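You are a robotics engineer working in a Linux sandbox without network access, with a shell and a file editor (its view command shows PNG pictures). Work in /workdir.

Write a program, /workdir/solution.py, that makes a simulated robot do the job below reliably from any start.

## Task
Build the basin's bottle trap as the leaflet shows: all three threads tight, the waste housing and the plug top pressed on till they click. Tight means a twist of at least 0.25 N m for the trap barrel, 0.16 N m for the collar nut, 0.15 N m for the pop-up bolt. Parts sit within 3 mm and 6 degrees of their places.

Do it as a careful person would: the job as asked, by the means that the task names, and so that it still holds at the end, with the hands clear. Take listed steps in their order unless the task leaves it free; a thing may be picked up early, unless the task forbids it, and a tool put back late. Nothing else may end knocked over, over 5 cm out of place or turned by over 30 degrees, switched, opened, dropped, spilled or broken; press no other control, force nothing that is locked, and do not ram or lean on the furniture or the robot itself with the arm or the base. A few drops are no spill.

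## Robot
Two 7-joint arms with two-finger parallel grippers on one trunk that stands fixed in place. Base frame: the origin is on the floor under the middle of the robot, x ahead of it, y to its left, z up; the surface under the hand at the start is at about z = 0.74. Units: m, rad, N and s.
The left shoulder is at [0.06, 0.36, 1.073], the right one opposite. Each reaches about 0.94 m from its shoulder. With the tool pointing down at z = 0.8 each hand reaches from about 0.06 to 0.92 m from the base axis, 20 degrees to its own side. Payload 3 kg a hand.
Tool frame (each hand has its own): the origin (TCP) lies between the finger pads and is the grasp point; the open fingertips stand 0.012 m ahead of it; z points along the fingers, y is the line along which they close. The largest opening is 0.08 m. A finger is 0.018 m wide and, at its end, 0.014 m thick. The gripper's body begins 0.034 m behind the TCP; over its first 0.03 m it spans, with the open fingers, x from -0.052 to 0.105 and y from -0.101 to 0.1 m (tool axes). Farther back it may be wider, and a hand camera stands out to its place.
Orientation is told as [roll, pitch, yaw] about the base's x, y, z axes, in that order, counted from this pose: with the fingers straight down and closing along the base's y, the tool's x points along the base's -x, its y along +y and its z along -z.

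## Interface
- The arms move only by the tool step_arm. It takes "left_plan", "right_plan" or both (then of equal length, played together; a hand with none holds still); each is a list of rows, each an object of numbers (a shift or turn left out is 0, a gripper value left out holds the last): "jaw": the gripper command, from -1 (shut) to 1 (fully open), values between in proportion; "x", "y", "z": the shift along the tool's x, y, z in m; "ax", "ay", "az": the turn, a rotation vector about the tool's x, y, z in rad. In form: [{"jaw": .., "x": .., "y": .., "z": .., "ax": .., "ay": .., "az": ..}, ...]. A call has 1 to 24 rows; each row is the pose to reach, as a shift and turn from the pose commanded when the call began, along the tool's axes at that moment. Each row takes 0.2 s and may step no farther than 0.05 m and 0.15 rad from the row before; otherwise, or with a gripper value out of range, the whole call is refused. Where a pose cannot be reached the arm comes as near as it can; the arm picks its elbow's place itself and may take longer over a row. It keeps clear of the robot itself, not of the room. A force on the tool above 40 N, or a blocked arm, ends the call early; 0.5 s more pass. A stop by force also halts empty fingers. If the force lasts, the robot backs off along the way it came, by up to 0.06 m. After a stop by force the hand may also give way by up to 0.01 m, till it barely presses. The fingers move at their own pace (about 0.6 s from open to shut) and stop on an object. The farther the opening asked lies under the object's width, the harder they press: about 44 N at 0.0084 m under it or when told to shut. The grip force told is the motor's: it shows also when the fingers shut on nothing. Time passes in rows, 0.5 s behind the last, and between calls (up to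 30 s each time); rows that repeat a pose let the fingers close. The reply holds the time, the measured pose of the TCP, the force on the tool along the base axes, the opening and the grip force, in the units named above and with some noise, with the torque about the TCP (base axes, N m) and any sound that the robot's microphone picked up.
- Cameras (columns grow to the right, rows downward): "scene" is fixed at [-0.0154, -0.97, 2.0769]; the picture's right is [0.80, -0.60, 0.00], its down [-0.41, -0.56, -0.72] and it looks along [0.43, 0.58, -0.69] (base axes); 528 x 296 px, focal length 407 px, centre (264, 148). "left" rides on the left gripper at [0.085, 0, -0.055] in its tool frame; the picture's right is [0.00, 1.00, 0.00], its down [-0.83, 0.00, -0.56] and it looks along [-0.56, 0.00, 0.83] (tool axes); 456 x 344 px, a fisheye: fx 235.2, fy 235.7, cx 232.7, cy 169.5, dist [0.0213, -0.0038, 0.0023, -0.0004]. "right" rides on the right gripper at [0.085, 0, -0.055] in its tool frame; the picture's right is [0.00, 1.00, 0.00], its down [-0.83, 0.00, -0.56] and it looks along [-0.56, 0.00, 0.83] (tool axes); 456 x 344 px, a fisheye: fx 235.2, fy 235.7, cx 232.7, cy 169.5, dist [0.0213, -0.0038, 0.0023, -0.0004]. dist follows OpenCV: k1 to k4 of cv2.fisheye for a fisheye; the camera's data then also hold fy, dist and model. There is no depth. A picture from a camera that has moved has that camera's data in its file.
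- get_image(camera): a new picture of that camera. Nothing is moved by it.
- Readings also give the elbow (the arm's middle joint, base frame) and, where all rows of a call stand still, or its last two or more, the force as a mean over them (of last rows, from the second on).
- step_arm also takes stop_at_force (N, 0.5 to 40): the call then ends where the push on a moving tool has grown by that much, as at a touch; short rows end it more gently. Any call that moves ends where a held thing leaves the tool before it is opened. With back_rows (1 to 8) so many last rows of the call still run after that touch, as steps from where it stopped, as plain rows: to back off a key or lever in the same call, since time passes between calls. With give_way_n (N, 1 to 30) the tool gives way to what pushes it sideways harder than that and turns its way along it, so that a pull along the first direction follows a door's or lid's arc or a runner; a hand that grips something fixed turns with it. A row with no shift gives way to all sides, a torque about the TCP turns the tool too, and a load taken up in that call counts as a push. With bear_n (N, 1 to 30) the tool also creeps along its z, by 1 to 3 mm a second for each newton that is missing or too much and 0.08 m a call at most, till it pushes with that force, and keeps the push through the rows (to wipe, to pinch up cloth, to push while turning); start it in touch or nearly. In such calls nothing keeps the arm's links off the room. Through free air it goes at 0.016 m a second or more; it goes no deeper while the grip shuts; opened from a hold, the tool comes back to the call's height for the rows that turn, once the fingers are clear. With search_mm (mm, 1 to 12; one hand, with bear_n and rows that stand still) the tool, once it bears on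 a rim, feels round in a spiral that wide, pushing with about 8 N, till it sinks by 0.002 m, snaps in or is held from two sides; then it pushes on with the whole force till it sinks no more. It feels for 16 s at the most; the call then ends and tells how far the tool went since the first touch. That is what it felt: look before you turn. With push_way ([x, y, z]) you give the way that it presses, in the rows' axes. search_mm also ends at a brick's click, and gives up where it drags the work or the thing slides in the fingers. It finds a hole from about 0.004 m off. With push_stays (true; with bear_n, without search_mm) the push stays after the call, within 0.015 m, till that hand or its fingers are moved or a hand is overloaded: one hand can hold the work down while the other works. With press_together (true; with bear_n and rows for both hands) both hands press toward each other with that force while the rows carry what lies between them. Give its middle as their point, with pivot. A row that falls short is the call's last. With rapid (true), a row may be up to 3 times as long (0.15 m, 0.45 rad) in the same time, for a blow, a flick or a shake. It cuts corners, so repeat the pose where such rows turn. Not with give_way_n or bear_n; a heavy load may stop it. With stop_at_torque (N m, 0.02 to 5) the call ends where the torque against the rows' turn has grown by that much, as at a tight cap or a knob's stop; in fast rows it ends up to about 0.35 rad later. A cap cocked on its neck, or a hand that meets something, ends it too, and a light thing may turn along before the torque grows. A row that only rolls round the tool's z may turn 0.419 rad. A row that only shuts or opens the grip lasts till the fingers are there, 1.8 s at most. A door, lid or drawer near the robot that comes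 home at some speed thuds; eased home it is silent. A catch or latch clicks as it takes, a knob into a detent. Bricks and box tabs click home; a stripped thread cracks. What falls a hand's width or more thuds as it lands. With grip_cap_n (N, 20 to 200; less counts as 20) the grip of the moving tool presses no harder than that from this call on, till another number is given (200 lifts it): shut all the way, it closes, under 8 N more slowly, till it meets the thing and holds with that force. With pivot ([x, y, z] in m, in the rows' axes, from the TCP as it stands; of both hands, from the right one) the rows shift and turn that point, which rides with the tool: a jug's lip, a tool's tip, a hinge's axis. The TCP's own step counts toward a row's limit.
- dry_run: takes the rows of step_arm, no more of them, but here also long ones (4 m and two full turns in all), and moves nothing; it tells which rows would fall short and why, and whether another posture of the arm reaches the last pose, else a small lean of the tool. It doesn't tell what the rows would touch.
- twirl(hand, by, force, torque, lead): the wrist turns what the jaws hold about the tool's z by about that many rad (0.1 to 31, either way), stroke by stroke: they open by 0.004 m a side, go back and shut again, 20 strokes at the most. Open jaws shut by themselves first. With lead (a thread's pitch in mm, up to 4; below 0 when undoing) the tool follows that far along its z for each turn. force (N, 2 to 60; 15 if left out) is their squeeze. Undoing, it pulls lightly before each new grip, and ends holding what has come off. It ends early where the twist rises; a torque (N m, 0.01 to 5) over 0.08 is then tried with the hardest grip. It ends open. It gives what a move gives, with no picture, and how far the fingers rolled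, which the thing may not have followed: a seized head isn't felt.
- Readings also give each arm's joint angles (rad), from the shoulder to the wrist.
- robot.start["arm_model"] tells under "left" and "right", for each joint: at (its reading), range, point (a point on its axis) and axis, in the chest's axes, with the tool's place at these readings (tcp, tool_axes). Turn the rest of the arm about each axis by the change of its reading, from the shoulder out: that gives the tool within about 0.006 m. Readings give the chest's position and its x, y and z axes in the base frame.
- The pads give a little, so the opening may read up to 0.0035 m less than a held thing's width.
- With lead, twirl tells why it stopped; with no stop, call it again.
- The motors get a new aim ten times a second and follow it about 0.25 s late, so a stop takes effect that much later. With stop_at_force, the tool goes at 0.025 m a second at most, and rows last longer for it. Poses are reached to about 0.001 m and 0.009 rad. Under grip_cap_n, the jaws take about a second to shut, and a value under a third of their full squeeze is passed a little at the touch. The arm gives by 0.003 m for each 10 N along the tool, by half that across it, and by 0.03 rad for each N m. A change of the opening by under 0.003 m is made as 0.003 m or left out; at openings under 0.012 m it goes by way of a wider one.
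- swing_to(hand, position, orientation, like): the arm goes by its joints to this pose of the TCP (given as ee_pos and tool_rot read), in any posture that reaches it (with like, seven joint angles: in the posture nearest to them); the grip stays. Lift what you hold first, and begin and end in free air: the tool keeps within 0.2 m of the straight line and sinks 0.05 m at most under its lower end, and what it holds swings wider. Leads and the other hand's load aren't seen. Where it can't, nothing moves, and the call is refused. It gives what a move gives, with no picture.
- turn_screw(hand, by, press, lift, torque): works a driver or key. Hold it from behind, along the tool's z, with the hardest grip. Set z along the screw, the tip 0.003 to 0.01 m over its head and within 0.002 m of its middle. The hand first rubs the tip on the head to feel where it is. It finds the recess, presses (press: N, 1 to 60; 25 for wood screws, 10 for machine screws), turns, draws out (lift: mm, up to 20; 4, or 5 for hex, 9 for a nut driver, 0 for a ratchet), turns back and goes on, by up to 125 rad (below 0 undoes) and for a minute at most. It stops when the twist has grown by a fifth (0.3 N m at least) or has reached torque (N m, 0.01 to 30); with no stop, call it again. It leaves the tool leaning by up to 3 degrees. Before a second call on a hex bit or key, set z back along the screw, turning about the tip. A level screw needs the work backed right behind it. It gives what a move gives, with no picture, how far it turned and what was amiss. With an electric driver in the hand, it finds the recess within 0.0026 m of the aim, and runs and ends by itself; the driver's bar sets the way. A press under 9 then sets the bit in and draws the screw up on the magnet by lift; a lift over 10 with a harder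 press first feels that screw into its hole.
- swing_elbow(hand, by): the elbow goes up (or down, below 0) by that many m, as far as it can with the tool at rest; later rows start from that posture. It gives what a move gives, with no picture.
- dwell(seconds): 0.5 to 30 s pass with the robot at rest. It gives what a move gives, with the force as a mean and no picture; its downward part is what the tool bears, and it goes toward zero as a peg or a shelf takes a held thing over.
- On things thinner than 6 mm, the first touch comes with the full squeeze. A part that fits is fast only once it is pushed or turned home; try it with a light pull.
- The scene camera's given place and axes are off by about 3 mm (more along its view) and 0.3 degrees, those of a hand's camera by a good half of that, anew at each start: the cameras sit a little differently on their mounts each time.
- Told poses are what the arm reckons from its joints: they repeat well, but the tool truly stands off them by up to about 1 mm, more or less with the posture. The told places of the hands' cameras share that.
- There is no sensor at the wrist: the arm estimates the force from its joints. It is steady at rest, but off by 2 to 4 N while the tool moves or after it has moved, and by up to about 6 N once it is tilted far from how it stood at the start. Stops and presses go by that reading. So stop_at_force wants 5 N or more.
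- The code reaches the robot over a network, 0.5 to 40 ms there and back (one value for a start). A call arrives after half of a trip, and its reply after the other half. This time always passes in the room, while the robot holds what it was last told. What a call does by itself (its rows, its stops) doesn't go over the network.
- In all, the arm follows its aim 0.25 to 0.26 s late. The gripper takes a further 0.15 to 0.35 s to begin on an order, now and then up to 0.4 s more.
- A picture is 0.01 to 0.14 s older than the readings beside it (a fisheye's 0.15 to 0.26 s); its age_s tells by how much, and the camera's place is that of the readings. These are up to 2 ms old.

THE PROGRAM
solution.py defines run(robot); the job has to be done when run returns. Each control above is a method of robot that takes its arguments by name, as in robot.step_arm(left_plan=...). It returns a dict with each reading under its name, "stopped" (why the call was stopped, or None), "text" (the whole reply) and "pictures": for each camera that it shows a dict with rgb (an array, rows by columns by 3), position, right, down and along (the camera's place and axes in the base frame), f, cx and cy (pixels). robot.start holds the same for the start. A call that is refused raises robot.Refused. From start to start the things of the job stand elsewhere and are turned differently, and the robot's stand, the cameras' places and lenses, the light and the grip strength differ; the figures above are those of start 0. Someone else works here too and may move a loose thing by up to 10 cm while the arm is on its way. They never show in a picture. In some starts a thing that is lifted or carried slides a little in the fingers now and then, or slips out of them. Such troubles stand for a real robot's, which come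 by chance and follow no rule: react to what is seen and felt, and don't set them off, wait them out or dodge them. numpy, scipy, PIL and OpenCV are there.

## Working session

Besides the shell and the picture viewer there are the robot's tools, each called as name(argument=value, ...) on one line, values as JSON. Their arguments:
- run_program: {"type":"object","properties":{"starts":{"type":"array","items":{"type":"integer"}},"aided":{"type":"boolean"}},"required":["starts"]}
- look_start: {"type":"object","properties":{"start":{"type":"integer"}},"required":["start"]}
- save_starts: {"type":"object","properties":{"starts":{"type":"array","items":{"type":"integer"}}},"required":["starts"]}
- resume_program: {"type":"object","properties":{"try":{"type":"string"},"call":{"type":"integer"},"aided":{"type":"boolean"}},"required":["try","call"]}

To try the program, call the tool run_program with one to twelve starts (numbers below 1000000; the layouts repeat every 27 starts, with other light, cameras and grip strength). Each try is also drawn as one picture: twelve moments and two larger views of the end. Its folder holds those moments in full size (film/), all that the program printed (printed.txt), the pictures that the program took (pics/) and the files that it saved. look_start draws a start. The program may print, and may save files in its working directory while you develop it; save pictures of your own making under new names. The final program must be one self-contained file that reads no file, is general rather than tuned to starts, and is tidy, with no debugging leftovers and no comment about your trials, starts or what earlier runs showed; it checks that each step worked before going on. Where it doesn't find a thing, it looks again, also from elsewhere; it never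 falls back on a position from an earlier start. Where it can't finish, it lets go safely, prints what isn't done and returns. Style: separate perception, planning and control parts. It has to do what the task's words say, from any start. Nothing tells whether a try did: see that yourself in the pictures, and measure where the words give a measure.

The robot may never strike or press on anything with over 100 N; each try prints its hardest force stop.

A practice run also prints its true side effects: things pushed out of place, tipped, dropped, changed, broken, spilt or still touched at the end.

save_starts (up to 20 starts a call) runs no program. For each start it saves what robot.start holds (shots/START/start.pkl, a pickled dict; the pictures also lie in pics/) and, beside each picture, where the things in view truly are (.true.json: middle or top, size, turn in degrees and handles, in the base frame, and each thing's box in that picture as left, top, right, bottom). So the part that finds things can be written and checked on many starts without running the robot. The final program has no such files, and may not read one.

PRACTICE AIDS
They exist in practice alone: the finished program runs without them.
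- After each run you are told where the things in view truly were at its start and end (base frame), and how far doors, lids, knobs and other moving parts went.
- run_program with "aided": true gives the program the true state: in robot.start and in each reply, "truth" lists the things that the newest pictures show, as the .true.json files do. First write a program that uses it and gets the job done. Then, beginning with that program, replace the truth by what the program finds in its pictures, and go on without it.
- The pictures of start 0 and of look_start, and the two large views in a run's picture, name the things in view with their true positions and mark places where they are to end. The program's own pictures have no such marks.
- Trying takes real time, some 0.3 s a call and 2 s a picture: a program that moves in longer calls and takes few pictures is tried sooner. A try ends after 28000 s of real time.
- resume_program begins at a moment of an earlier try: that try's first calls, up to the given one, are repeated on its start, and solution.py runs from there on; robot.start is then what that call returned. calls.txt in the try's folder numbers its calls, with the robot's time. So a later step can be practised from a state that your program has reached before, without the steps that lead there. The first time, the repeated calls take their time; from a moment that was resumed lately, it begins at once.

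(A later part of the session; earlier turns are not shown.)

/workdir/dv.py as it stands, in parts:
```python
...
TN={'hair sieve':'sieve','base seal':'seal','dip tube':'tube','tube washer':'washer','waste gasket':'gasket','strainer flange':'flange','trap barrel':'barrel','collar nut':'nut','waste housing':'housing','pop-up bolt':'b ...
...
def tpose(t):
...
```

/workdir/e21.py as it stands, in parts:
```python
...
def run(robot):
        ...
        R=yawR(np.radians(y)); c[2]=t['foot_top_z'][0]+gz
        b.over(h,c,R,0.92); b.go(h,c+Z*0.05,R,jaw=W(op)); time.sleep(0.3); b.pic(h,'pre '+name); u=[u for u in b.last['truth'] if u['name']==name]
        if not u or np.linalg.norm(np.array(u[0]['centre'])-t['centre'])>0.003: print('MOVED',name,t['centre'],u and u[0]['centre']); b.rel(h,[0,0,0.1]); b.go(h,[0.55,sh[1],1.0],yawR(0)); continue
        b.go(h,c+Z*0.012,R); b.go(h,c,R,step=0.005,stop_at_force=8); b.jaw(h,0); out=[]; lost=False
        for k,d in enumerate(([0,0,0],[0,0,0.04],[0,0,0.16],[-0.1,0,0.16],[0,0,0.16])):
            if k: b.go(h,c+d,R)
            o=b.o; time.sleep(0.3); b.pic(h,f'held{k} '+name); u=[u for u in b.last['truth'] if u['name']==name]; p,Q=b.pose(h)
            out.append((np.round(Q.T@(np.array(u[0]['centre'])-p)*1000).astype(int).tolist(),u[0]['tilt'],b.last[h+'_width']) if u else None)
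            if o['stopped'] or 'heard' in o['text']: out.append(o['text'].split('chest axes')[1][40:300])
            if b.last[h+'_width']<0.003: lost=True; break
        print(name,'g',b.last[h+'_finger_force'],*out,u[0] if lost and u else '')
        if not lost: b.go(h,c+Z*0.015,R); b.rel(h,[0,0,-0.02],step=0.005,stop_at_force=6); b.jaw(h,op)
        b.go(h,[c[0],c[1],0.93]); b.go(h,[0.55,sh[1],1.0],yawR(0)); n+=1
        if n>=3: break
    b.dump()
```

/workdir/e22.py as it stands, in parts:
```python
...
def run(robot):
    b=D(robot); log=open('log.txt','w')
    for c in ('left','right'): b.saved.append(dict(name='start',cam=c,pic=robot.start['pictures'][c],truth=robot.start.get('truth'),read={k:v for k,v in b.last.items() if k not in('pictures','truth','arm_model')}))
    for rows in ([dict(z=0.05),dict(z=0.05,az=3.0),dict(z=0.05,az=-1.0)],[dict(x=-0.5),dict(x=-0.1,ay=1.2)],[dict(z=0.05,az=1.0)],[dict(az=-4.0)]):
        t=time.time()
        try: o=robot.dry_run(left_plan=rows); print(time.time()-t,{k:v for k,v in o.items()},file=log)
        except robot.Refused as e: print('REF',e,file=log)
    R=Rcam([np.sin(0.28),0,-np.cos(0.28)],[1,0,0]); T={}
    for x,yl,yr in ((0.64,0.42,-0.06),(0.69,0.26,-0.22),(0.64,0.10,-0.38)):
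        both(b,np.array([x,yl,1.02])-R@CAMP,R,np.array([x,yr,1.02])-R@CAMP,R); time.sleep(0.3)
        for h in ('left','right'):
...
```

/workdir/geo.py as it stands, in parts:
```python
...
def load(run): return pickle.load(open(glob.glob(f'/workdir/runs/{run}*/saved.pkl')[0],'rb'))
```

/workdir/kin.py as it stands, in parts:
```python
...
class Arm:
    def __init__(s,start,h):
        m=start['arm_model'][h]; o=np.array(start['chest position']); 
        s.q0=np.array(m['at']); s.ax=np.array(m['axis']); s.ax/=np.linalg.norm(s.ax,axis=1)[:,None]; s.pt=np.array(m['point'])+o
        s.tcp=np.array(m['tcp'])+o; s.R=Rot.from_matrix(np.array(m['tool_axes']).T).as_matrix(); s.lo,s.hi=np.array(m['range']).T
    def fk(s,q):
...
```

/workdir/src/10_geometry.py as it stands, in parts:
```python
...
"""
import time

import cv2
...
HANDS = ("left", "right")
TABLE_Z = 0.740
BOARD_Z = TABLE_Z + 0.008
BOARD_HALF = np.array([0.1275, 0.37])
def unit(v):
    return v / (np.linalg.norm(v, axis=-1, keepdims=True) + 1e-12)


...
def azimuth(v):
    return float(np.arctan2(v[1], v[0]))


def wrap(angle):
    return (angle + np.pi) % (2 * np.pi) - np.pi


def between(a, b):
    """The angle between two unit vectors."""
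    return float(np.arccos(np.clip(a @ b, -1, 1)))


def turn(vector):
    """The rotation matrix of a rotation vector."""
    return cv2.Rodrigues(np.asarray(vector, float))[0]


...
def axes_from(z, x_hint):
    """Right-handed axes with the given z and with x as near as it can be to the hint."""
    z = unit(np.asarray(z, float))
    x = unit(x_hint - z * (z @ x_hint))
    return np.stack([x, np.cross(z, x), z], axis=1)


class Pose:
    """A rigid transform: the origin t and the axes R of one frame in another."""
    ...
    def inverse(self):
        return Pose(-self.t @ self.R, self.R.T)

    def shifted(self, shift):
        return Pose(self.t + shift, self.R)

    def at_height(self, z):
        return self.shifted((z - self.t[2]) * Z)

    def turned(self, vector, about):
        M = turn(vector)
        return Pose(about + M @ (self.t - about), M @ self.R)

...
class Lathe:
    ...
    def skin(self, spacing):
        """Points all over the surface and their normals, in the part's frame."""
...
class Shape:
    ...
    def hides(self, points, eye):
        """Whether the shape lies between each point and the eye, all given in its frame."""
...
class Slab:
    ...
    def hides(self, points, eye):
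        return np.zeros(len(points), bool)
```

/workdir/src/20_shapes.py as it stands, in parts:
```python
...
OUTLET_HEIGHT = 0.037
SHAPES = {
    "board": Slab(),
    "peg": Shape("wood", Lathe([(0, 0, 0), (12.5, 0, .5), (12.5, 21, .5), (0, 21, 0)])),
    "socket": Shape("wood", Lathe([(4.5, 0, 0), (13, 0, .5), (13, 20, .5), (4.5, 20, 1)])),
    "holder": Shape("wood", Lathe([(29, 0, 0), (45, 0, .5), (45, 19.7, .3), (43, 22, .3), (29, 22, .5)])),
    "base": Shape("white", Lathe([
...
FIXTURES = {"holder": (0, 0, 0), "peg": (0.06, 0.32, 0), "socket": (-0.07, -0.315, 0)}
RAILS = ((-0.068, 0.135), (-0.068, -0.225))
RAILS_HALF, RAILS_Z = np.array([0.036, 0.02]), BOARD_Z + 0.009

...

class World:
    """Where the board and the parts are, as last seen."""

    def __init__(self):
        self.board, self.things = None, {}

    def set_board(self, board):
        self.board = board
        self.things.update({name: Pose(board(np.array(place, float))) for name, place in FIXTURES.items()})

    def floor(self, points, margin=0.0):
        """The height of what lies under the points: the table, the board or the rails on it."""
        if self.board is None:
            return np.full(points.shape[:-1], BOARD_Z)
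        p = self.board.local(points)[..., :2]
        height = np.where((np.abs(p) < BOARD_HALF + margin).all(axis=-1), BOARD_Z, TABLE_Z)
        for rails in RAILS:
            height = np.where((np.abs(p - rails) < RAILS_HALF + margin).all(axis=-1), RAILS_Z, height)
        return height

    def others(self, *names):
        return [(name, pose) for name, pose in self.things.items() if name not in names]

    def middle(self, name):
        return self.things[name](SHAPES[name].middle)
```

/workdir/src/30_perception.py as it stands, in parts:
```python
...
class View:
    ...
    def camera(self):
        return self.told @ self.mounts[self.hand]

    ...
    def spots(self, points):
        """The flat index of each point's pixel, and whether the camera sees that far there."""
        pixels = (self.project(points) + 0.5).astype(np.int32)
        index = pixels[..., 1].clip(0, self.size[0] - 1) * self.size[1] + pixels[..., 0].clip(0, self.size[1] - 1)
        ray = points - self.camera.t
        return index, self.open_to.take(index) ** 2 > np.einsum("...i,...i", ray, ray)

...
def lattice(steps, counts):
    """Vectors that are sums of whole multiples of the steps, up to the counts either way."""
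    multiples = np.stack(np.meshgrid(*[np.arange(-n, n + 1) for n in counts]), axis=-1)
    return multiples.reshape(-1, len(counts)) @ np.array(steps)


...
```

View /workdir/tmp/a.png

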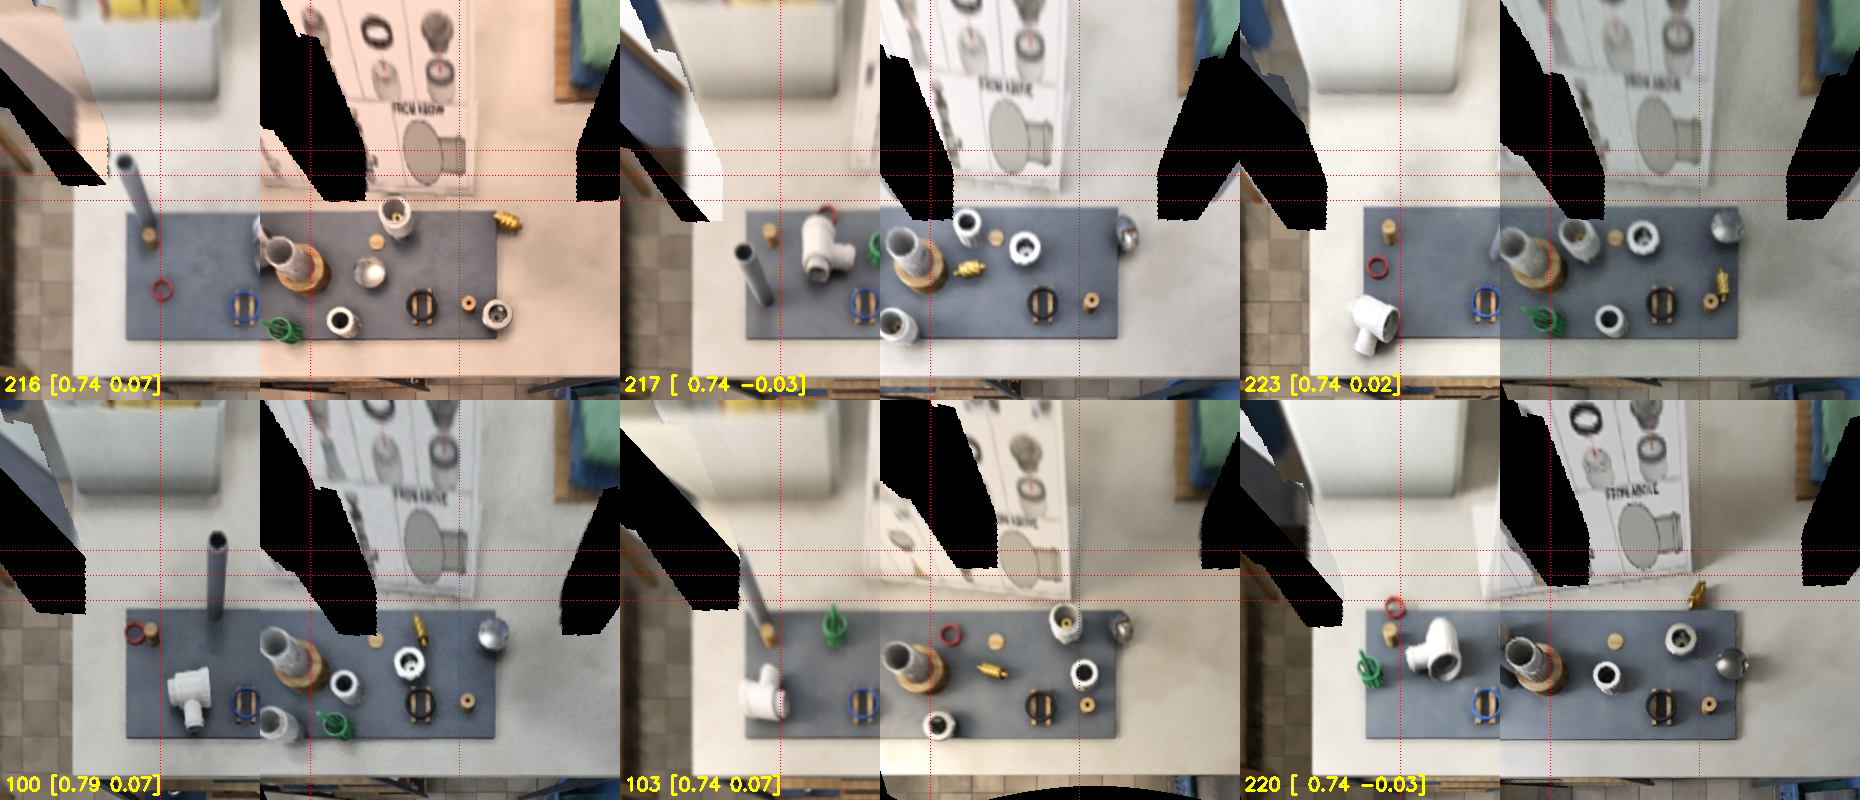

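View /workdir/start0/pics/000_scene.png

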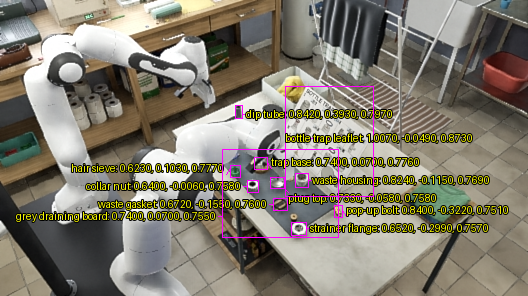

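```bash
cd /workdir; python - <<'E'
s=open('src/20_shapes.py').read()
a=s.index("class World:")
s=s[:a]+'''# The leaflet's steps. Heights are those of the part's foot over the board: where it ends, and where it
# comes to rest when it is only put on. It is aimed at the axis of the parts that take it.
Step = namedtuple("Step", "seat rest takers")
STEPS = {
    "base": Step(0.0, 0.0, ("holder",)),
    "sieve": Step(0.004, 0.004, ("base",)),
    "seal": Step(0.042, 0.042, ("base",)),
    "barrel": Step(0.047, 0.053, ("base",)),
    "tube": Step(0.062, 0.062, ("barrel",)),
    "washer": Step(0.119, 0.119, ("tube",)),
    "nut": Step(0.109, 0.115, ("tube",)),
    "housing": Step(0.144, 0.145, ("tube",)),
    "gasket": Step(0.182, 0.182, ("housing",)),
    "flange": Step(0.174, 0.174, ("housing",)),
    "bolt": Step(0.163, 0.170, ("housing", "flange")),
    "plug": Step(0.212, 0.213, ("bolt",)),
}

# Threads: the pitch, the twist asked for, the squeeze under which the fingers slip at about twice that,
# and the part that the other hand holds against it.
Thread = namedtuple("Thread", "pitch twist squeeze counter")
THREADS = {
    "barrel": Thread(0.002, 0.25, 24, "base"),
    "nut": Thread(0.002, 0.16, 24, "barrel"),
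    "bolt": Thread(0.00125, 0.15, 32, "housing"),
}
RINGS = ("seal", "washer", "gasket")
CLICKS = ("housing", "plug")

# Where the fingers take a part: its width there and the height of their lowest corner over its foot.
HOLDS = {
    "base": (0.056, 0.028), "sieve": (0.008, 0.048), "seal": (0.0036, 0.002), "barrel": (0.040, 0.0597),
    "tube": (0.032, 0.074), "washer": (0.0048, 0.0025), "nut": (0.050, 0.0105), "housing": (0.056, 0.018),
    "gasket": (0.0059, 0.0022), "flange": (0.059, 0.0045), "bolt": (0.022, 0.0325), "plug": (0.058, 0.0045),
}
# The opening with which the fingertips press a part home.
PRESS_OPENINGS = {"seal": 0.0525, "washer": 0.0345, "gasket": 0.048, "housing": 0.032, "plug": 0.0}


class World:
    """Where the board and the parts are, as last seen, and which parts are built in."""

    def __init__(self):
        self.board, self.things, self.built = None, {}, []

    def changed(self, **things):
        """A copy in which these things lie elsewhere or, with None, are left out."""
        world = copy.copy(self)
        world.things = {name: pose for name, pose in {**self.things, **things}.items() if pose is not None}
        return world

    def set_board(self, board):
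        self.board = board
        self.things.update({name: Pose(board(np.array(place, float))) for name, place in FIXTURES.items()})

    def floor(self, points, margin=0.0):
        """The height of what lies under the points: the table, the board or the rails on it."""
        if self.board is None:
            return np.full(points.shape[:-1], BOARD_Z)
        p = self.board.local(points)
        height = np.full(points.shape[:-1], TABLE_Z)
        for (x, y), half, top in [((0, 0), BOARD_HALF, BOARD_Z), *((at, RAILS_HALF, RAILS_Z) for at in RAILS)]:
            height[(np.abs(p[..., 0] - x) < half[0] + margin) & (np.abs(p[..., 1] - y) < half[1] + margin)] = top
        return height

    def others(self, *names):
        return [(name, pose) for name, pose in self.things.items() if name not in names]

    def middle(self, name):
        return self.things[name](SHAPES[name].middle)

    def top(self, name):
        return self.things[name](SHAPES[name].skin)[:, 2].max()

    def loose(self):
        return [name for name in STEPS if name in self.things and name not in self.built]

    def stands_flat(self, name):
        pose = self.things[name]
        return pose.tilt < 0.03 and abs(pose.t[2] - self.floor(pose.t[None])[0]) < 0.003

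    def place_for(self, name, height):
        """The upright pose at this height over the board on the axis of the parts that take this one."""
        x, y, _ = np.mean([self.things[taker](SHAPES[taker].height * Z) for taker in STEPS[name].takers], axis=0)
        return Pose([x, y, BOARD_Z + height])
'''
s=s.replace('''RAILS_HALF, RAILS_Z''','''DISC = (0.06, -0.14)
RAILS_HALF, RAILS_Z''')
open('src/20_shapes.py','w').write(s)
s=open('src/10_geometry.py').read()
s=s.replace("import time\n","import copy\nimport time\nfrom collections import namedtuple\n")
s=s.replace('''    def at_height(self, z):''','''    def backed(self, distance):
        """The pose drawn back along its own z."""
        return self.shifted(-distance * self.axis)

    def at_height(self, z):''')
open('src/10_geometry.py','w').write(s)
E
cat > src/40_planning.py <<'E'


# ======================================================================
# Planning
# ======================================================================

DOWN = np.diag([-1.0, 1.0, -1.0])
PAD_CENTRE, PAD_HALF = 0.003, 0.009
HOVER = 0.05
SPINS = np.linspace(0, 2 * np.pi, 24, endpoint=False)
BODY_BOXES = [(-0.019, 0.019, -0.101, 0.101, -0.06, -0.034), (-0.03, 0.03, -0.101, 0.101, -0.1, -0.06),
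              (-0.052, -0.028, -0.016, 0.016, -0.075, -0.04), (0.03, 0.08, -0.01, 0.01, -0.095, -0.068),
              (0.078, 0.105, -0.013, 0.013, -0.08, -0.048)]
FINGER_BOXES = [(-0.009, 0.009, 0.0, 0.014, -0.007, 0.012), (-0.009, 0.009, 0.001, 0.02, -0.02, -0.007),
                (-0.009, 0.009, 0.003, 0.028, -0.034, -0.02)]

# How a hand holds a part: the tool's pose in the part's frame, the width held and the opening on the way in.
Grasp = namedtuple("Grasp", "tool width opening cost")
Carry = namedtuple("Carry", "cost hand grasp targets")


def box_skin(boxes, spacing):
    points = []
    for box in boxes:
        ticks = [np.linspace(a, b, int(np.ceil((b - a) / spacing)) + 1) for a, b in np.reshape(box, (3, 2))]
        grid = np.stack(np.meshgrid(*ticks, indexing="ij"), axis=-1)
        outer = np.ones(grid.shape[:3], bool)
        outer[1:-1, 1:-1, 1:-1] = False
        points.append(grid[outer])
    return np.concatenate(points)


BODY_SKIN, FINGER_SKIN = box_skin(BODY_BOXES, 0.011), box_skin(FINGER_BOXES, 0.005)


def hand_probes(opening):
    """Balls that cover a hand and its wrist: their centres in the tool frame and their radii."""
    finger = FINGER_SKIN + opening / 2 * Y
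    wrist = np.outer(np.arange(-0.125, -0.25, -0.025), Z)
    radii = np.r_[np.full(2 * len(finger), 0.001), np.full(len(BODY_SKIN), 0.004), np.full(len(wrist), 0.05)]
    return np.concatenate([finger, finger * (1, -1, 1), BODY_SKIN, wrist]), radii


def hand_distance(points, tool, opening):
    """The distance of points from a hand."""
    p = tool.local(points)
    p[..., 1] = np.abs(p[..., 1])
    fingers = np.array(FINGER_BOXES) + opening / 2 * np.array([0, 0, 1, 1, 0, 0])
    nearest = np.hypot(np.maximum(np.hypot(p[..., 0], p[..., 1]) - 0.05, 0), np.maximum(p[..., 2] + 0.1, 0))
    for box in np.r_[BODY_BOXES, fingers]:
        nearest = np.minimum(nearest, np.linalg.norm(p - np.clip(p, box[::2], box[1::2]), axis=-1))
    return nearest


def pointing(spin, pitch=0.0):
    """Tool axes with the fingers down and the camera toward the spin's heading, then pitched toward the camera."""
    return turn((spin + np.pi) * Z) @ DOWN @ turn(pitch * Y)


def lean_and_spin(R):
    """Tool axes as the lean of the fingers from straight down, a rotation vector, and the spin before it."""
    lean = unit(np.cross(-Z, R[:, 2])) * between(-Z, R[:, 2])
    return lean, azimuth(turn(-lean) @ R[:, 0])


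def blend(a, b, share, laps=0):
    """A tool pose on the way from a to b; the spin takes the short way and so many whole laps more."""
    (lean_a, spin_a), (lean_b, spin_b) = lean_and_spin(a.R), lean_and_spin(b.R)
    spin = spin_a + share * (wrap(spin_b - spin_a) + 2 * np.pi * laps)
    return Pose(a.t + share * (b.t - a.t), turn(lean_a + share * (lean_b - lean_a)) @ pointing(spin))


class Kinematics:
    """An arm's joints, from the model that the robot tells."""

    def __init__(self, model, chest):
        self.home = np.array(model["at"])
        self.low, self.high = np.array(model["range"]).T
        self.points, self.axes = chest(np.array(model["point"])), unit(np.array(model["axis"]) @ chest.R.T)
        self.tool = chest @ Pose(model["tcp"], Rotation.from_matrix(np.array(model["tool_axes"]).T).as_matrix())
        self.shoulder = self.points[0]

    def chain(self, joints):
        """For rows of joint angles: the tool's place and axes, and each joint's place and axis."""
        R, t = np.tile(np.eye(3), (len(joints), 1, 1)), np.zeros((len(joints), 3))
        places, axes = [], []
        for point, axis, angle in zip(self.points, self.axes, (joints - self.home).T):
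            places.append(R @ point + t), axes.append(R @ axis)
            R = R @ Rotation.from_rotvec(np.outer(angle, axis)).as_matrix()
            t = places[-1] - R @ point
        return R @ self.tool.t + t, R @ self.tool.R, np.stack(places, axis=1), np.stack(axes, axis=1)

    def solve(self, tools):
        """For tool poses: the strain on the arm (infinite if out of reach), its joints' places and its angles."""
        goal_t, goal_R = np.array([p.t for p in tools]), np.array([p.R for p in tools])
        joints = np.tile(self.home, (len(tools), 1))
        spins = np.array([lean_and_spin(R)[1] for R in goal_R]) - lean_and_spin(self.tool.R)[1]
        joints[:, 6] += wrap(spins) * np.sign(self.axes[6, 2])
        low, high = np.r_[self.low[:3], 0.55, self.low[4:6], -99], np.r_[self.high[:6], 99]
        for _ in range(36):
            t, R, places, axes = self.chain(joints)
            error = np.c_[goal_t - t, 0.3 * Rotation.from_matrix(goal_R @ R.transpose(0, 2, 1)).as_rotvec()]
            J = np.concatenate([np.cross(axes, t[:, None] - places), 0.3 * axes], axis=2)
            step = (J @ np.linalg.solve(J.transpose(0, 2, 1) @ J + 2e-4 * np.eye(6), error[..., None]))[..., 0]
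            joints = np.clip(joints + step / np.maximum(np.abs(step).max(axis=1, keepdims=True) / 0.25, 1), low, high)
        middle = (self.low[6] + self.high[6]) / 2
        joints[:, 6] = middle + wrap(joints[:, 6] - middle)
        room = np.minimum(joints - self.low, self.high - joints)
        room[:, 3] = np.minimum(room[:, 3], joints[:, 3] - 0.6)
        strain = (np.maximum(1 - room / 0.5, 0) ** 2).sum(axis=1) * 4 + 0.3 * joints[:, 2] ** 2
        strain[(np.linalg.norm(error, axis=1) > 0.001) | (room.min(axis=1) < 0.1)] = np.inf
        return strain, places, joints


def grasp_at(centre, spin, pitch, width, gap, short=0.0, cost=0.0):
    """A grasp with the pads' middle at the centre, or so much short of it."""
    tool = Pose(centre, pointing(spin, pitch)).backed(PAD_CENTRE + short)
    return Grasp(tool, width, min(width + 2 * gap, 0.08), cost)


def top_grasp(name, spin, pitch, gap=0.006, short=0.0):
    """A grasp at the place from which the part can be put into the trap. Rings are taken by their wall."""
    width, lowest = HOLDS[name]
    centre = (lowest + PAD_HALF * (abs(np.cos(pitch)) + abs(np.sin(pitch))) - short * np.cos(pitch)) * Z
    cost = 1.2 * abs(pitch) + 150 * short + (0.006 - gap) * 200 + (pitch < -0.6)
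    return grasp_at(centre, spin, pitch, width, gap, short, cost)


def placing_grasps(name):
    """The grasps with which a part may be put on upright."""
    grasps = []
    if name in RINGS:
        offset = SHAPES[name].radius - HOLDS[name][0] / 2
        for spin, pitch, side in product(SPINS, np.radians([0, -5, 5, -10, 10, -15, 15, -21, 21]), (-1, 1)):
            grasp = top_grasp(name, spin, pitch, 0.0052)
            grasps.append(grasp._replace(tool=grasp.tool.shifted(side * offset * grasp.tool.R[:, 1]),
                                         cost=5 * abs(pitch)))
        return grasps
    for spin, gap in product(SPINS, (0.006, 0.0032)):
        grasps += [top_grasp(name, spin, pitch, gap) for pitch in np.radians([0, -8, 8, -16, 16, -26, 26, 38])]
        if name in ("base", "sieve", "barrel", "tube", "housing", "nut", "bolt"):
            grasps += [top_grasp(name, spin, pitch, gap, short)
                       for pitch in np.radians([52, 65, 78, 90, -52, -65, -90]) for short in (0, 0.0035, 0.0065)]
    return grasps


def shifting_grasps(name):
    """Other grasps for a part that lies on its side; they only serve to take it to where there is room."""
    shape, grasps = SHAPES[name], []
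    if name == "barrel":
        for spin, pitch in product((np.pi / 2, -np.pi / 2), np.radians([90, 75, 105, -90, -75, -105])):
            grasps.append(grasp_at(0.005 * Z, spin, pitch, 0.058, 0.005))
        outlet = shape.lathes[1].frame
        for spin, pitch in product(SPINS, np.radians([90, 70, -90, -70])):
            grasp = grasp_at(0.052 * Z, spin, pitch, 0.033, 0.005)
            grasps.append(grasp._replace(tool=outlet @ grasp.tool))
    elif name == "bolt":
        across = Pose(shape.middle, axes_from(Y, X))
        for spin, pitch, short in product((0, np.pi), np.radians([-120, -105, -90, -70, 70, 90, 105, 120]), (0, 0.005)):
            grasp = grasp_at(np.zeros(3), spin, pitch, shape.height, 0.005, short, 1.0)
            grasps.append(grasp._replace(tool=across @ grasp.tool))
    if shape.round:
        heights = (0.022, 0.038) if name == "bolt" else shape.height * np.array([0.3, 0.5])
        for height, spin, pitch, short in product(heights, SPINS[[0, 1, 11, 12, 13, 23]],
                                                  np.radians([90, 70, 110, -90, -70, -110]), (0, 0.004)):
            grasps.append(grasp_at(height * Z, spin, pitch, 2 * shape.radius, 0.0045, short, 100 * short))
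    return grasps


def counter_grasps(name):
    """Grasps from the side, with the camera up, by which the other hand holds a part against a twist."""
    if name == "barrel":
        return [grasp_at(OUTLET_HEIGHT * Z + 0.055 * X, np.pi, pitch, 0.032, 0.008) for pitch in np.radians([80, 86])]
    height, pitch = (0.022, 83) if name == "base" else (0.026, 93)
    return [grasp_at(height * Z, 0.0, np.radians(pitch), 0.056, 0.009, 0.003)]


def spun(pose, spins=SPINS):
    return [pose.turned(spin * Z, pose.t) for spin in spins]


def longest_run(flags):
    """The indices of the longest run of true flags round a circle."""
    n, best = len(flags), []
    for first in range(n):
        length = next((k for k in range(n) if not flags[(first + k) % n]), n)
        if length > len(best):
            best = [(first + k) % n for k in range(length)]
    return best


class Planner:
    """Chooses hand poses that an arm reaches and that keep clear of the things in the world."""

    def __init__(self, start):
        chest = Pose(start["chest position"], np.array(start["chest axes"], float).T)
        self.arms = {hand: Kinematics(start["arm_model"][hand], chest) for hand in HANDS}

    @staticmethod
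    def room(world, points, radii, near=(), other_hand=None):
        """For rows of balls: their least distance from the floor and the things named near, and from all else."""
        tight = (points[..., 2] - radii - world.floor(points, 0.001)).min(axis=1)
        wide = np.full(len(points), 0.05)
        low, high = points.min(axis=(0, 1)), points.max(axis=(0, 1))
        for name, pose in world.things.items():
            shape, middle = SHAPES[name], world.middle(name)
            if np.linalg.norm(middle - np.clip(middle, low, high)) < shape.bound + 0.09:
                ray = points - middle
                rows, cols = np.nonzero(np.einsum("...i,...i", ray, ray) < (shape.bound + 0.025 + radii) ** 2)
                distance = shape.distance(pose.local(points[rows, cols])) - radii[cols]
                np.minimum.at(tight if name in near else wide, rows, distance)
        if other_hand:
            wide = np.minimum(wide, (hand_distance(points, *other_hand) - radii).min(axis=1) - 0.002)
        return tight, wide

    @staticmethod
    def easel_depth(world, points, radii):
        """How far rows of balls reach into the space behind the board in which the leaflet's easel may stand."""
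        if world.board is None:
            return np.zeros(len(points))
        x, y, z = np.moveaxis(world.board.local(points), 2, 0)
        depth = np.minimum.reduce([x - 0.14 - 0.3 * z, y + 0.35, 0.14 - y, 0.275 - z]) + radii
        return np.maximum(depth.max(axis=1), 0)

    def hand_room(self, world, tools, opening, near=(), other_hand=None, load=None):
        """The room round a hand at each pose, as in room, and its depth in the easel's space."""
        centres, radii = hand_probes(opening)
        if load is not None:
            centres, radii = np.r_[centres, load], np.r_[radii, np.zeros(len(load))]
        results = []
        for first in range(0, len(tools), 100):
            points = np.array([tool(centres) for tool in tools[first:first + 100]])
            results.append((*self.room(world, points, radii, near, other_hand), self.easel_depth(world, points, radii)))
        return [np.concatenate(column) for column in zip(*results)]

    def arm_costs(self, world, hand, tools):
        """The strain on an arm at each tool pose; infinite where it doesn't reach or its forearm has no room."""
        strain, places, _ = self.arms[hand].solve(tools)
        shares = np.linspace(0, 0.5, 6)[:, None]
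        forearm = places[:, 4, None] * (1 - shares) + places[:, 3, None] * shares
        points = np.concatenate([forearm, (places[:, 4, None] + places[:, 6, None]) / 2], axis=1)
        radii = np.full(points.shape[1], 0.068)
        room = np.minimum(*self.room(world, points, radii))
        return np.where(room < 0, np.inf, strain + 100 * self.easel_depth(world, points, radii))

    def costs(self, world, hand, ways, opening, near=(), other_hand=None):
        """The cost of each way, a list of tool poses of which the first and the last have to be in reach."""
        cost, alive = np.zeros(len(ways)), np.arange(len(ways))
        shoulder = self.arms[hand].shoulder
        cost[[np.linalg.norm(way[0].backed(0.207).t - shoulder) > 0.815 for way in ways]] = np.inf
        for k in range(len(ways[0]) if ways else 0):
            alive = np.flatnonzero(np.isfinite(cost))
            if len(alive):
                tight, wide, easel = self.hand_room(world, [ways[i][k] for i in alive], opening, near, other_hand)
                here = 3 * np.maximum(1 - wide / 0.014, 0) ** 2 + 80 * easel
                here[(tight < 0) | (wide < 0) | (easel > 0.075)] = np.inf
                cost[alive] = np.maximum(cost[alive], here)
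        for k in {0, len(ways[0]) - 1} if ways else ():
            alive = np.flatnonzero(np.isfinite(cost))
            if len(alive):
                cost[alive] += self.arm_costs(world, hand, [ways[i][k] for i in alive]) / 2
        return cost

    def pick_costs(self, world, hand, name, grasps):
        """The cost of going in to each grasp and of lifting the part with it."""
        pose, cost = world.things[name], np.full(len(grasps), np.inf)
        tools = [pose @ grasp.tool for grasp in grasps]
        for opening in {grasp.opening for grasp in grasps}:
            chosen = [i for i, g in enumerate(grasps) if g.opening == opening and tools[i].axis[2] < -0.7]
            ways = [[tools[i], tools[i].shifted(0.03 * Z), tools[i].backed(0.02), tools[i].backed(HOVER)] for i in chosen]
            near = [name, *world.built] if name in world.built else [name]
            cost[chosen] = self.costs(world.changed(**{name: None}), hand, ways, opening, near)
            own = [i for i in chosen if np.isfinite(cost[i])]
            if own:
                alone = world.changed(**dict.fromkeys(set(world.things) - {name}))
                cost[own] += np.where(self.hand_room(alone, [tools[i] for i in own], opening, near)[0] < 0, np.inf, 0)
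        return cost + [grasp.cost + 0.6 * between(tool.axis, -Z) for grasp, tool in zip(grasps, tools)]

    def put_costs(self, world, hand, name, grasp, targets):
        """The cost of coming down to each of the part's target poses, letting go and drawing back."""
        tools = [target @ grasp.tool for target in targets]
        ways = [[tool, tool.backed(0.025), tool.backed(HOVER), tool.shifted(0.06 * Z)] for tool in tools]
        return self.costs(world.changed(**{name: None}), hand, ways, release_opening(name, grasp), world.built)

    def carry(self, world, name, grasps, targets, barred=()):
        """The cheapest way for one hand to take a part to one of the targets; None if there is none."""
        best = None
        for hand in HANDS:
            picks, kinds = self.pick_costs(world, hand, name, grasps), {}
            for i in np.argsort(picks):
                tool = world.things[name] @ grasps[i].tool
                if not np.isfinite(picks[i]) or len(kinds) >= 10 or (best and picks[i] > best.cost):
                    break
                grasp = grasps[i]
                kind = (round(grasp.tool.R[2, 0], 2), round(grasp.tool.R[2, 1], 2), round(grasp.tool.t[2], 3),
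                        np.sign(np.round(grasp.tool.t @ grasp.tool.R[:, 1], 3)))
                if kind in kinds or any(h == hand and tool.gap(t)[0] < 0.02 and tool.gap(t)[1] < 0.3 for h, t in barred):
                    continue
                kinds[kind] = puts = self.put_costs(world, hand, name, grasp, targets)
                if np.isfinite(puts.min()) and (best is None or picks[i] + puts.min() < best.cost):
                    best = Carry(picks[i] + puts.min(), hand, grasp, targets)
        return best

    def free_spots(self, world, name, count=4):
        """Places on the board with room round them, in easy reach and away from the trap; the best first."""
        local = lattice([0.015 * X, 0.015 * Y], (6, 21))
        spots = world.board(local)
        room = np.minimum.reduce([
            *(np.linalg.norm((spots[:, None] - pose(SHAPES[other].skin[::9]))[..., :2], axis=2).min(axis=1)
              for other, pose in world.others(name)),
            *(np.linalg.norm(np.maximum(np.abs(local[:, :2] - at) - RAILS_HALF, 0), axis=1) + 0.01 for at in RAILS),
            np.linalg.norm(local[:, :2] - DISC, axis=1) - 0.005, (BOARD_HALF - np.abs(local[:, :2])).min(axis=1) + 0.02])
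        reach = np.min([np.linalg.norm((spots - arm.shoulder)[:, :2], axis=1) for arm in self.arms.values()], axis=0)
        merit = (np.minimum(room, SHAPES[name].bound + 0.03) - 0.5 * np.maximum(reach - 0.72, 0)
                 - np.maximum(0.14 - np.linalg.norm(local, axis=1), 0) - 0.03 * np.linalg.norm(local, axis=1))
        merit[room < SHAPES[name].radius + 0.012] = -np.inf
        chosen = []
        while len(chosen) < count and np.isfinite(merit.max()):
            chosen.append(spots[merit.argmax()])
            merit[np.linalg.norm(spots - chosen[-1], axis=1) < 0.07] = -np.inf
        return chosen

    def resting_targets(self, world, name, R):
        """Poses with the attitude R, spun about the vertical, in which a part rests on a free spot of the board."""
        shape, rest = SHAPES[name], world.changed(**{name: None})
        middle = R @ shape.middle
        foot = Pose([-middle[0], -middle[1], -(shape.skin @ R[2]).min()], R)
        targets = [foot.turned(spin * Z, 0 * Z).shifted(spot) for spot in self.free_spots(world, name) for spin in SPINS]
        if not targets:
            return []
        points = np.array([target(shape.skin[::3]) for target in targets])
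        tight, wide = self.room(rest, points, np.zeros(points.shape[1]))
        on_board = (np.abs(world.board.local(points)[..., :2]) < BOARD_HALF).all(axis=(1, 2))
        return [target for target, ok in zip(targets, (tight > -0.001) & (wide > 0.012) & on_board) if ok]

    def window(self, world, hand, name, opening, other_hand=None, heights=(0.0,)):
        """The widest sweep, clockwise, of a hand round an upright part that it holds from above.

        Returns the sweep's angle, its first tool pose and its cost.
        """
        foot, best = Pose(world.things[name].t), (0.0, None, np.inf)
        spins = -np.linspace(0, 2 * np.pi, 48, endpoint=False)
        for pitch in np.radians([0, 4, -4, 8, -8, 13, -13]):
            tools = [foot @ top_grasp(name, spin, pitch).tool for spin in spins]
            ways = [[tool.shifted(height * Z) for height in heights] for tool in tools]
            costs = self.costs(world.changed(**{name: None}), hand, ways, opening, world.built, other_hand)
            run = longest_run(costs < 4.0)
            sweep = (len(run) - 1) * 2 * np.pi / len(spins)
            if sweep > best[0] + 0.5:
                best = (sweep, tools[run[0]], float(np.median(costs[run])) + 10 * abs(pitch))
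            if best[0] > (0.9 if other_hand else 3.0):
                break
        return best

    def viewpoints(self, world, point, distances, mounts, pitches=(0, -18, 18, 34), bearings=(0.0,), hands=HANDS):
        """Tool poses from which a hand's camera has a free view of a point: (cost, hand, tool) for each."""
        found = []
        for hand in hands:
            tools = []
            for spin, pitch, bearing, distance in product(SPINS, np.radians(pitches), bearings, distances):
                R = pointing(spin, pitch)
                sight = R @ turn(bearing * Y) @ mounts[hand].axis
                eye = point - distance * sight
                if not any(SHAPES[name].hides(pose.local((point - 0.035 * sight)[None]), pose.local(eye))[0]
                           for name, pose in world.things.items() if name in world.built):
                    tools.append(Pose(eye - R @ mounts[hand].t, R))
            costs = self.costs(world, hand, [[tool.shifted(-0.006 * Z)] for tool in tools], 0.08)
            found += [(cost, hand, tool) for cost, tool in zip(costs, tools) if np.isfinite(cost)]
        return found

    def routes(self, world, hand, start, goal, opening, load=None, near=(), other_hand=None):
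        """Yields ways from one tool pose to another that keep clear of the world, the more direct ones first."""
        arm = self.arms[hand]
        ends = np.minimum(*self.hand_room(world, [start, goal], opening, near, other_hand, load)[:2])
        joints = arm.solve([start, goal])[2]
        roll = (joints[1, 6] - joints[0, 6]) * np.sign(arm.axes[6, 2])
        swing = azimuth(goal.t - arm.shoulder) - azimuth(start.t - arm.shoulder)
        short = wrap(lean_and_spin(goal.R)[1] - lean_and_spin(start.R)[1])
        laps = sorted((0, -1, 1), key=lambda n: abs(short + 2 * np.pi * n - roll - swing))[:2]
        higher = max(start.t[2], goal.t[2])
        levels = [None, *np.arange(higher, max(higher, 1.02) + 0.09, 0.03)]
        for lap, pull, level in product(laps, (0.0, 0.07, 0.16), levels):
            corners = [start, goal] if level is None else [start, start.at_height(level), goal.at_height(level), goal]
            if pull:
                if level is None:
                    continue
                corners[2:2] = [p.shifted(pull * unit((arm.shoulder - p.t) * (1, 1, 0))) for p in corners[1:3]]
            legs = []
            for k, (a, b) in enumerate(zip(corners, corners[1:])):
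                extra = lap if k == len(corners) // 2 - 1 else 0
                angle = sum(blend(a, b, s, extra).gap(blend(a, b, s + 0.125, extra))[1] for s in np.arange(0, 1, 0.125))
                count = int(np.ceil(max(a.gap(b)[0] / 0.015, angle / 0.12) - 0.02))
                if count:
                    legs.append([blend(a, b, (i + 1) / count, extra) for i in range(count)])
            path = [pose for leg in legs for pose in leg]
            if not path:
                yield [[goal]]
                return
            tight, wide, easel = self.hand_room(world, path, opening, near, other_hand, load)
            away = np.array([[p.gap(end)[0] + 0.05 * p.gap(end)[1] for end in (start, goal)] for p in path])
            needed = np.minimum((ends - 0.002 + 0.15 * away).min(axis=1), 0.016)
            if (np.minimum(tight, wide) >= needed).all() and (easel <= max(easel[0], easel[-1]) + 0.004).all():
                places = arm.solve(path[::3])[1][:, 4:]
                if np.minimum(*self.room(world, places, np.full(3, 0.06))).min() > 0:
                    yield legs


def release_opening(name, grasp):
    return 0.0125 if grasp.width < 0.01 else min(grasp.width + 0.009, 0.08)


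def finger_floor(tool):
    """The height of the fingers' lowest corner."""
    return min(tool(np.array([x, y, 0.012]))[2] for x in (-PAD_HALF, PAD_HALF) for y in (-0.01, 0.01))


def stop_height(world, name, held):
    """The height over the board at which a part's foot stops as it is lowered; held is its pose in the hand.

    A ring goes only till the finger inside it meets the rim of the part that takes it.
    """
    step = STEPS[name]
    if name not in RINGS:
        return step.rest
    rim = STEPS[step.takers[0]].seat + SHAPES[step.takers[0]].height
    return rim - finger_floor(Pose() @ held.inverse())


def squared(name, pose):
    """The same pose with a round part's x axis turned to point up, so that the fingers can close level."""
    if SHAPES[name].round and pose.tilt > 0.03 and pose.tilt < np.pi - 0.03:
        return Pose(pose.t, axes_from(pose.axis, Z))
    return pose
E
sed -i 's/^from collections import namedtuple/from collections import namedtuple\nfrom itertools import product/' src/10_geometry.py
cat > tmp/plan.py <<'E'
import os; os.environ['OMP_NUM_THREADS']=os.environ['OPENBLAS_NUM_THREADS']='1'
import sys,json; sys.path.insert(0,'/workdir')
from dv import *
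def world_of(st):
    T={}
    for f in glob.glob(f'/workdir/shots/{st}/pics/*.true.json'): T.update({TN[t['name']]:t for t in json.load(open(f))['things'] if t['name'] in TN})
    w=World(); P={k:tpose(t) for k,t in T.items()}
    det=glob.glob(f'/workdir/tmp/det_031_start{216+st}.pkl')
    if det:
        D=pickle.load(open(det[0],'rb'))['things']
        for k in STEPS:
            if k not in P or (T[k]['tilt'] and (st,k) not in((2,'barrel'),(8,'washer'))): P[k]=Pose(*D[k])
    w.set_board(Pose([*P['base'].t[:2],BOARD_Z]))
    for k in STEPS:
        if k in P:
            p=P[k]
            if k=='barrel' and not det:
                s=np.sign(p.R[2,1]); p=p.turned(-0.19*s*p.axis*(1 if np.cross(p.axis,p.R[:,0])[2]*s>0 else -1),p.t)
            sk=p(SHAPES[k].skin); d=(sk[:,2]-w.floor(sk)).min(); w.things[k]=squared(k,p.shifted(-d*Z))
    w.built=['base']; return w
def one(st):
    start=pickle.load(open(f'/workdir/shots/{st}/start.pkl','rb')); pl=Planner(start); w=world_of(st); out=f'{st:2d} {w.board.t[:2]} '; t0=time.time()
    for n in list(STEPS)[1:]:
        if n in w.things:
            G=placing_grasps(n); h=stop_height(w,n,G[0].tool.inverse())+(0.004 if n in RINGS else 0)
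            c=pl.carry(w,n,G,spun(w.place_for(n,h))); tag=''
            if c is None:
                c=pl.carry(w,n,G,pl.resting_targets(w,n,np.eye(3))); tag='STAGE'
            if c is None and w.things[n].tilt>1:
                c=pl.carry(w,n,shifting_grasps(n),pl.resting_targets(w,n,w.things[n].R)); tag='SHIFT'
            if c is None: out+=f'{n[:4]}:NONE '
            else:
                pit=np.degrees(np.arctan2(c.grasp.tool.R[2,0],-c.grasp.tool.R[2,2]))
                if tag or c.cost>1.5 or abs(pit)>1: out+=f'{n[:4]}:{tag}{c.hand[0]}{pit:.0f}/{c.cost:.1f} '
        w.things[n]=w.place_for(n,STEPS[n].seat); w.built.append(n)
        if n=='barrel': w.things[n]=Pose(w.things[n].t,turn(2.0*Z))
    return out+f't{time.time()-t0:.0f}'
if __name__=='__main__':
    from multiprocessing import Pool
    with Pool(2) as p:
        for o in p.imap(one,[int(a) for a in sys.argv[1:]]): print(o,flush=True)
E
time python tmp/plan.py $(seq 0 26)
```

```text
Traceback (most recent call last):
  File "/workdir/tmp/plan.py", line 3, in <module>
    from dv import *
  File "/workdir/dv.py", line 4, in <module>
    exec(compile(build(),'built','exec'))
         ~~~~~~~^^^^^^^^^^^^^^^^^^^^^^^^
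  File "built", line 366
    for (x, y), half, top in [((0, 0), BOARD_HALF, BOARD_Z), *((at, DISC = (0.06, -0.14)
                                                                    ^^^^^^^^^^^^^^^^^^^^
SyntaxError: invalid syntax. Maybe you meant '==' or ':=' instead of '='?

real	0m0.212s
user	0m0.123s
sys	0m0.044s
```

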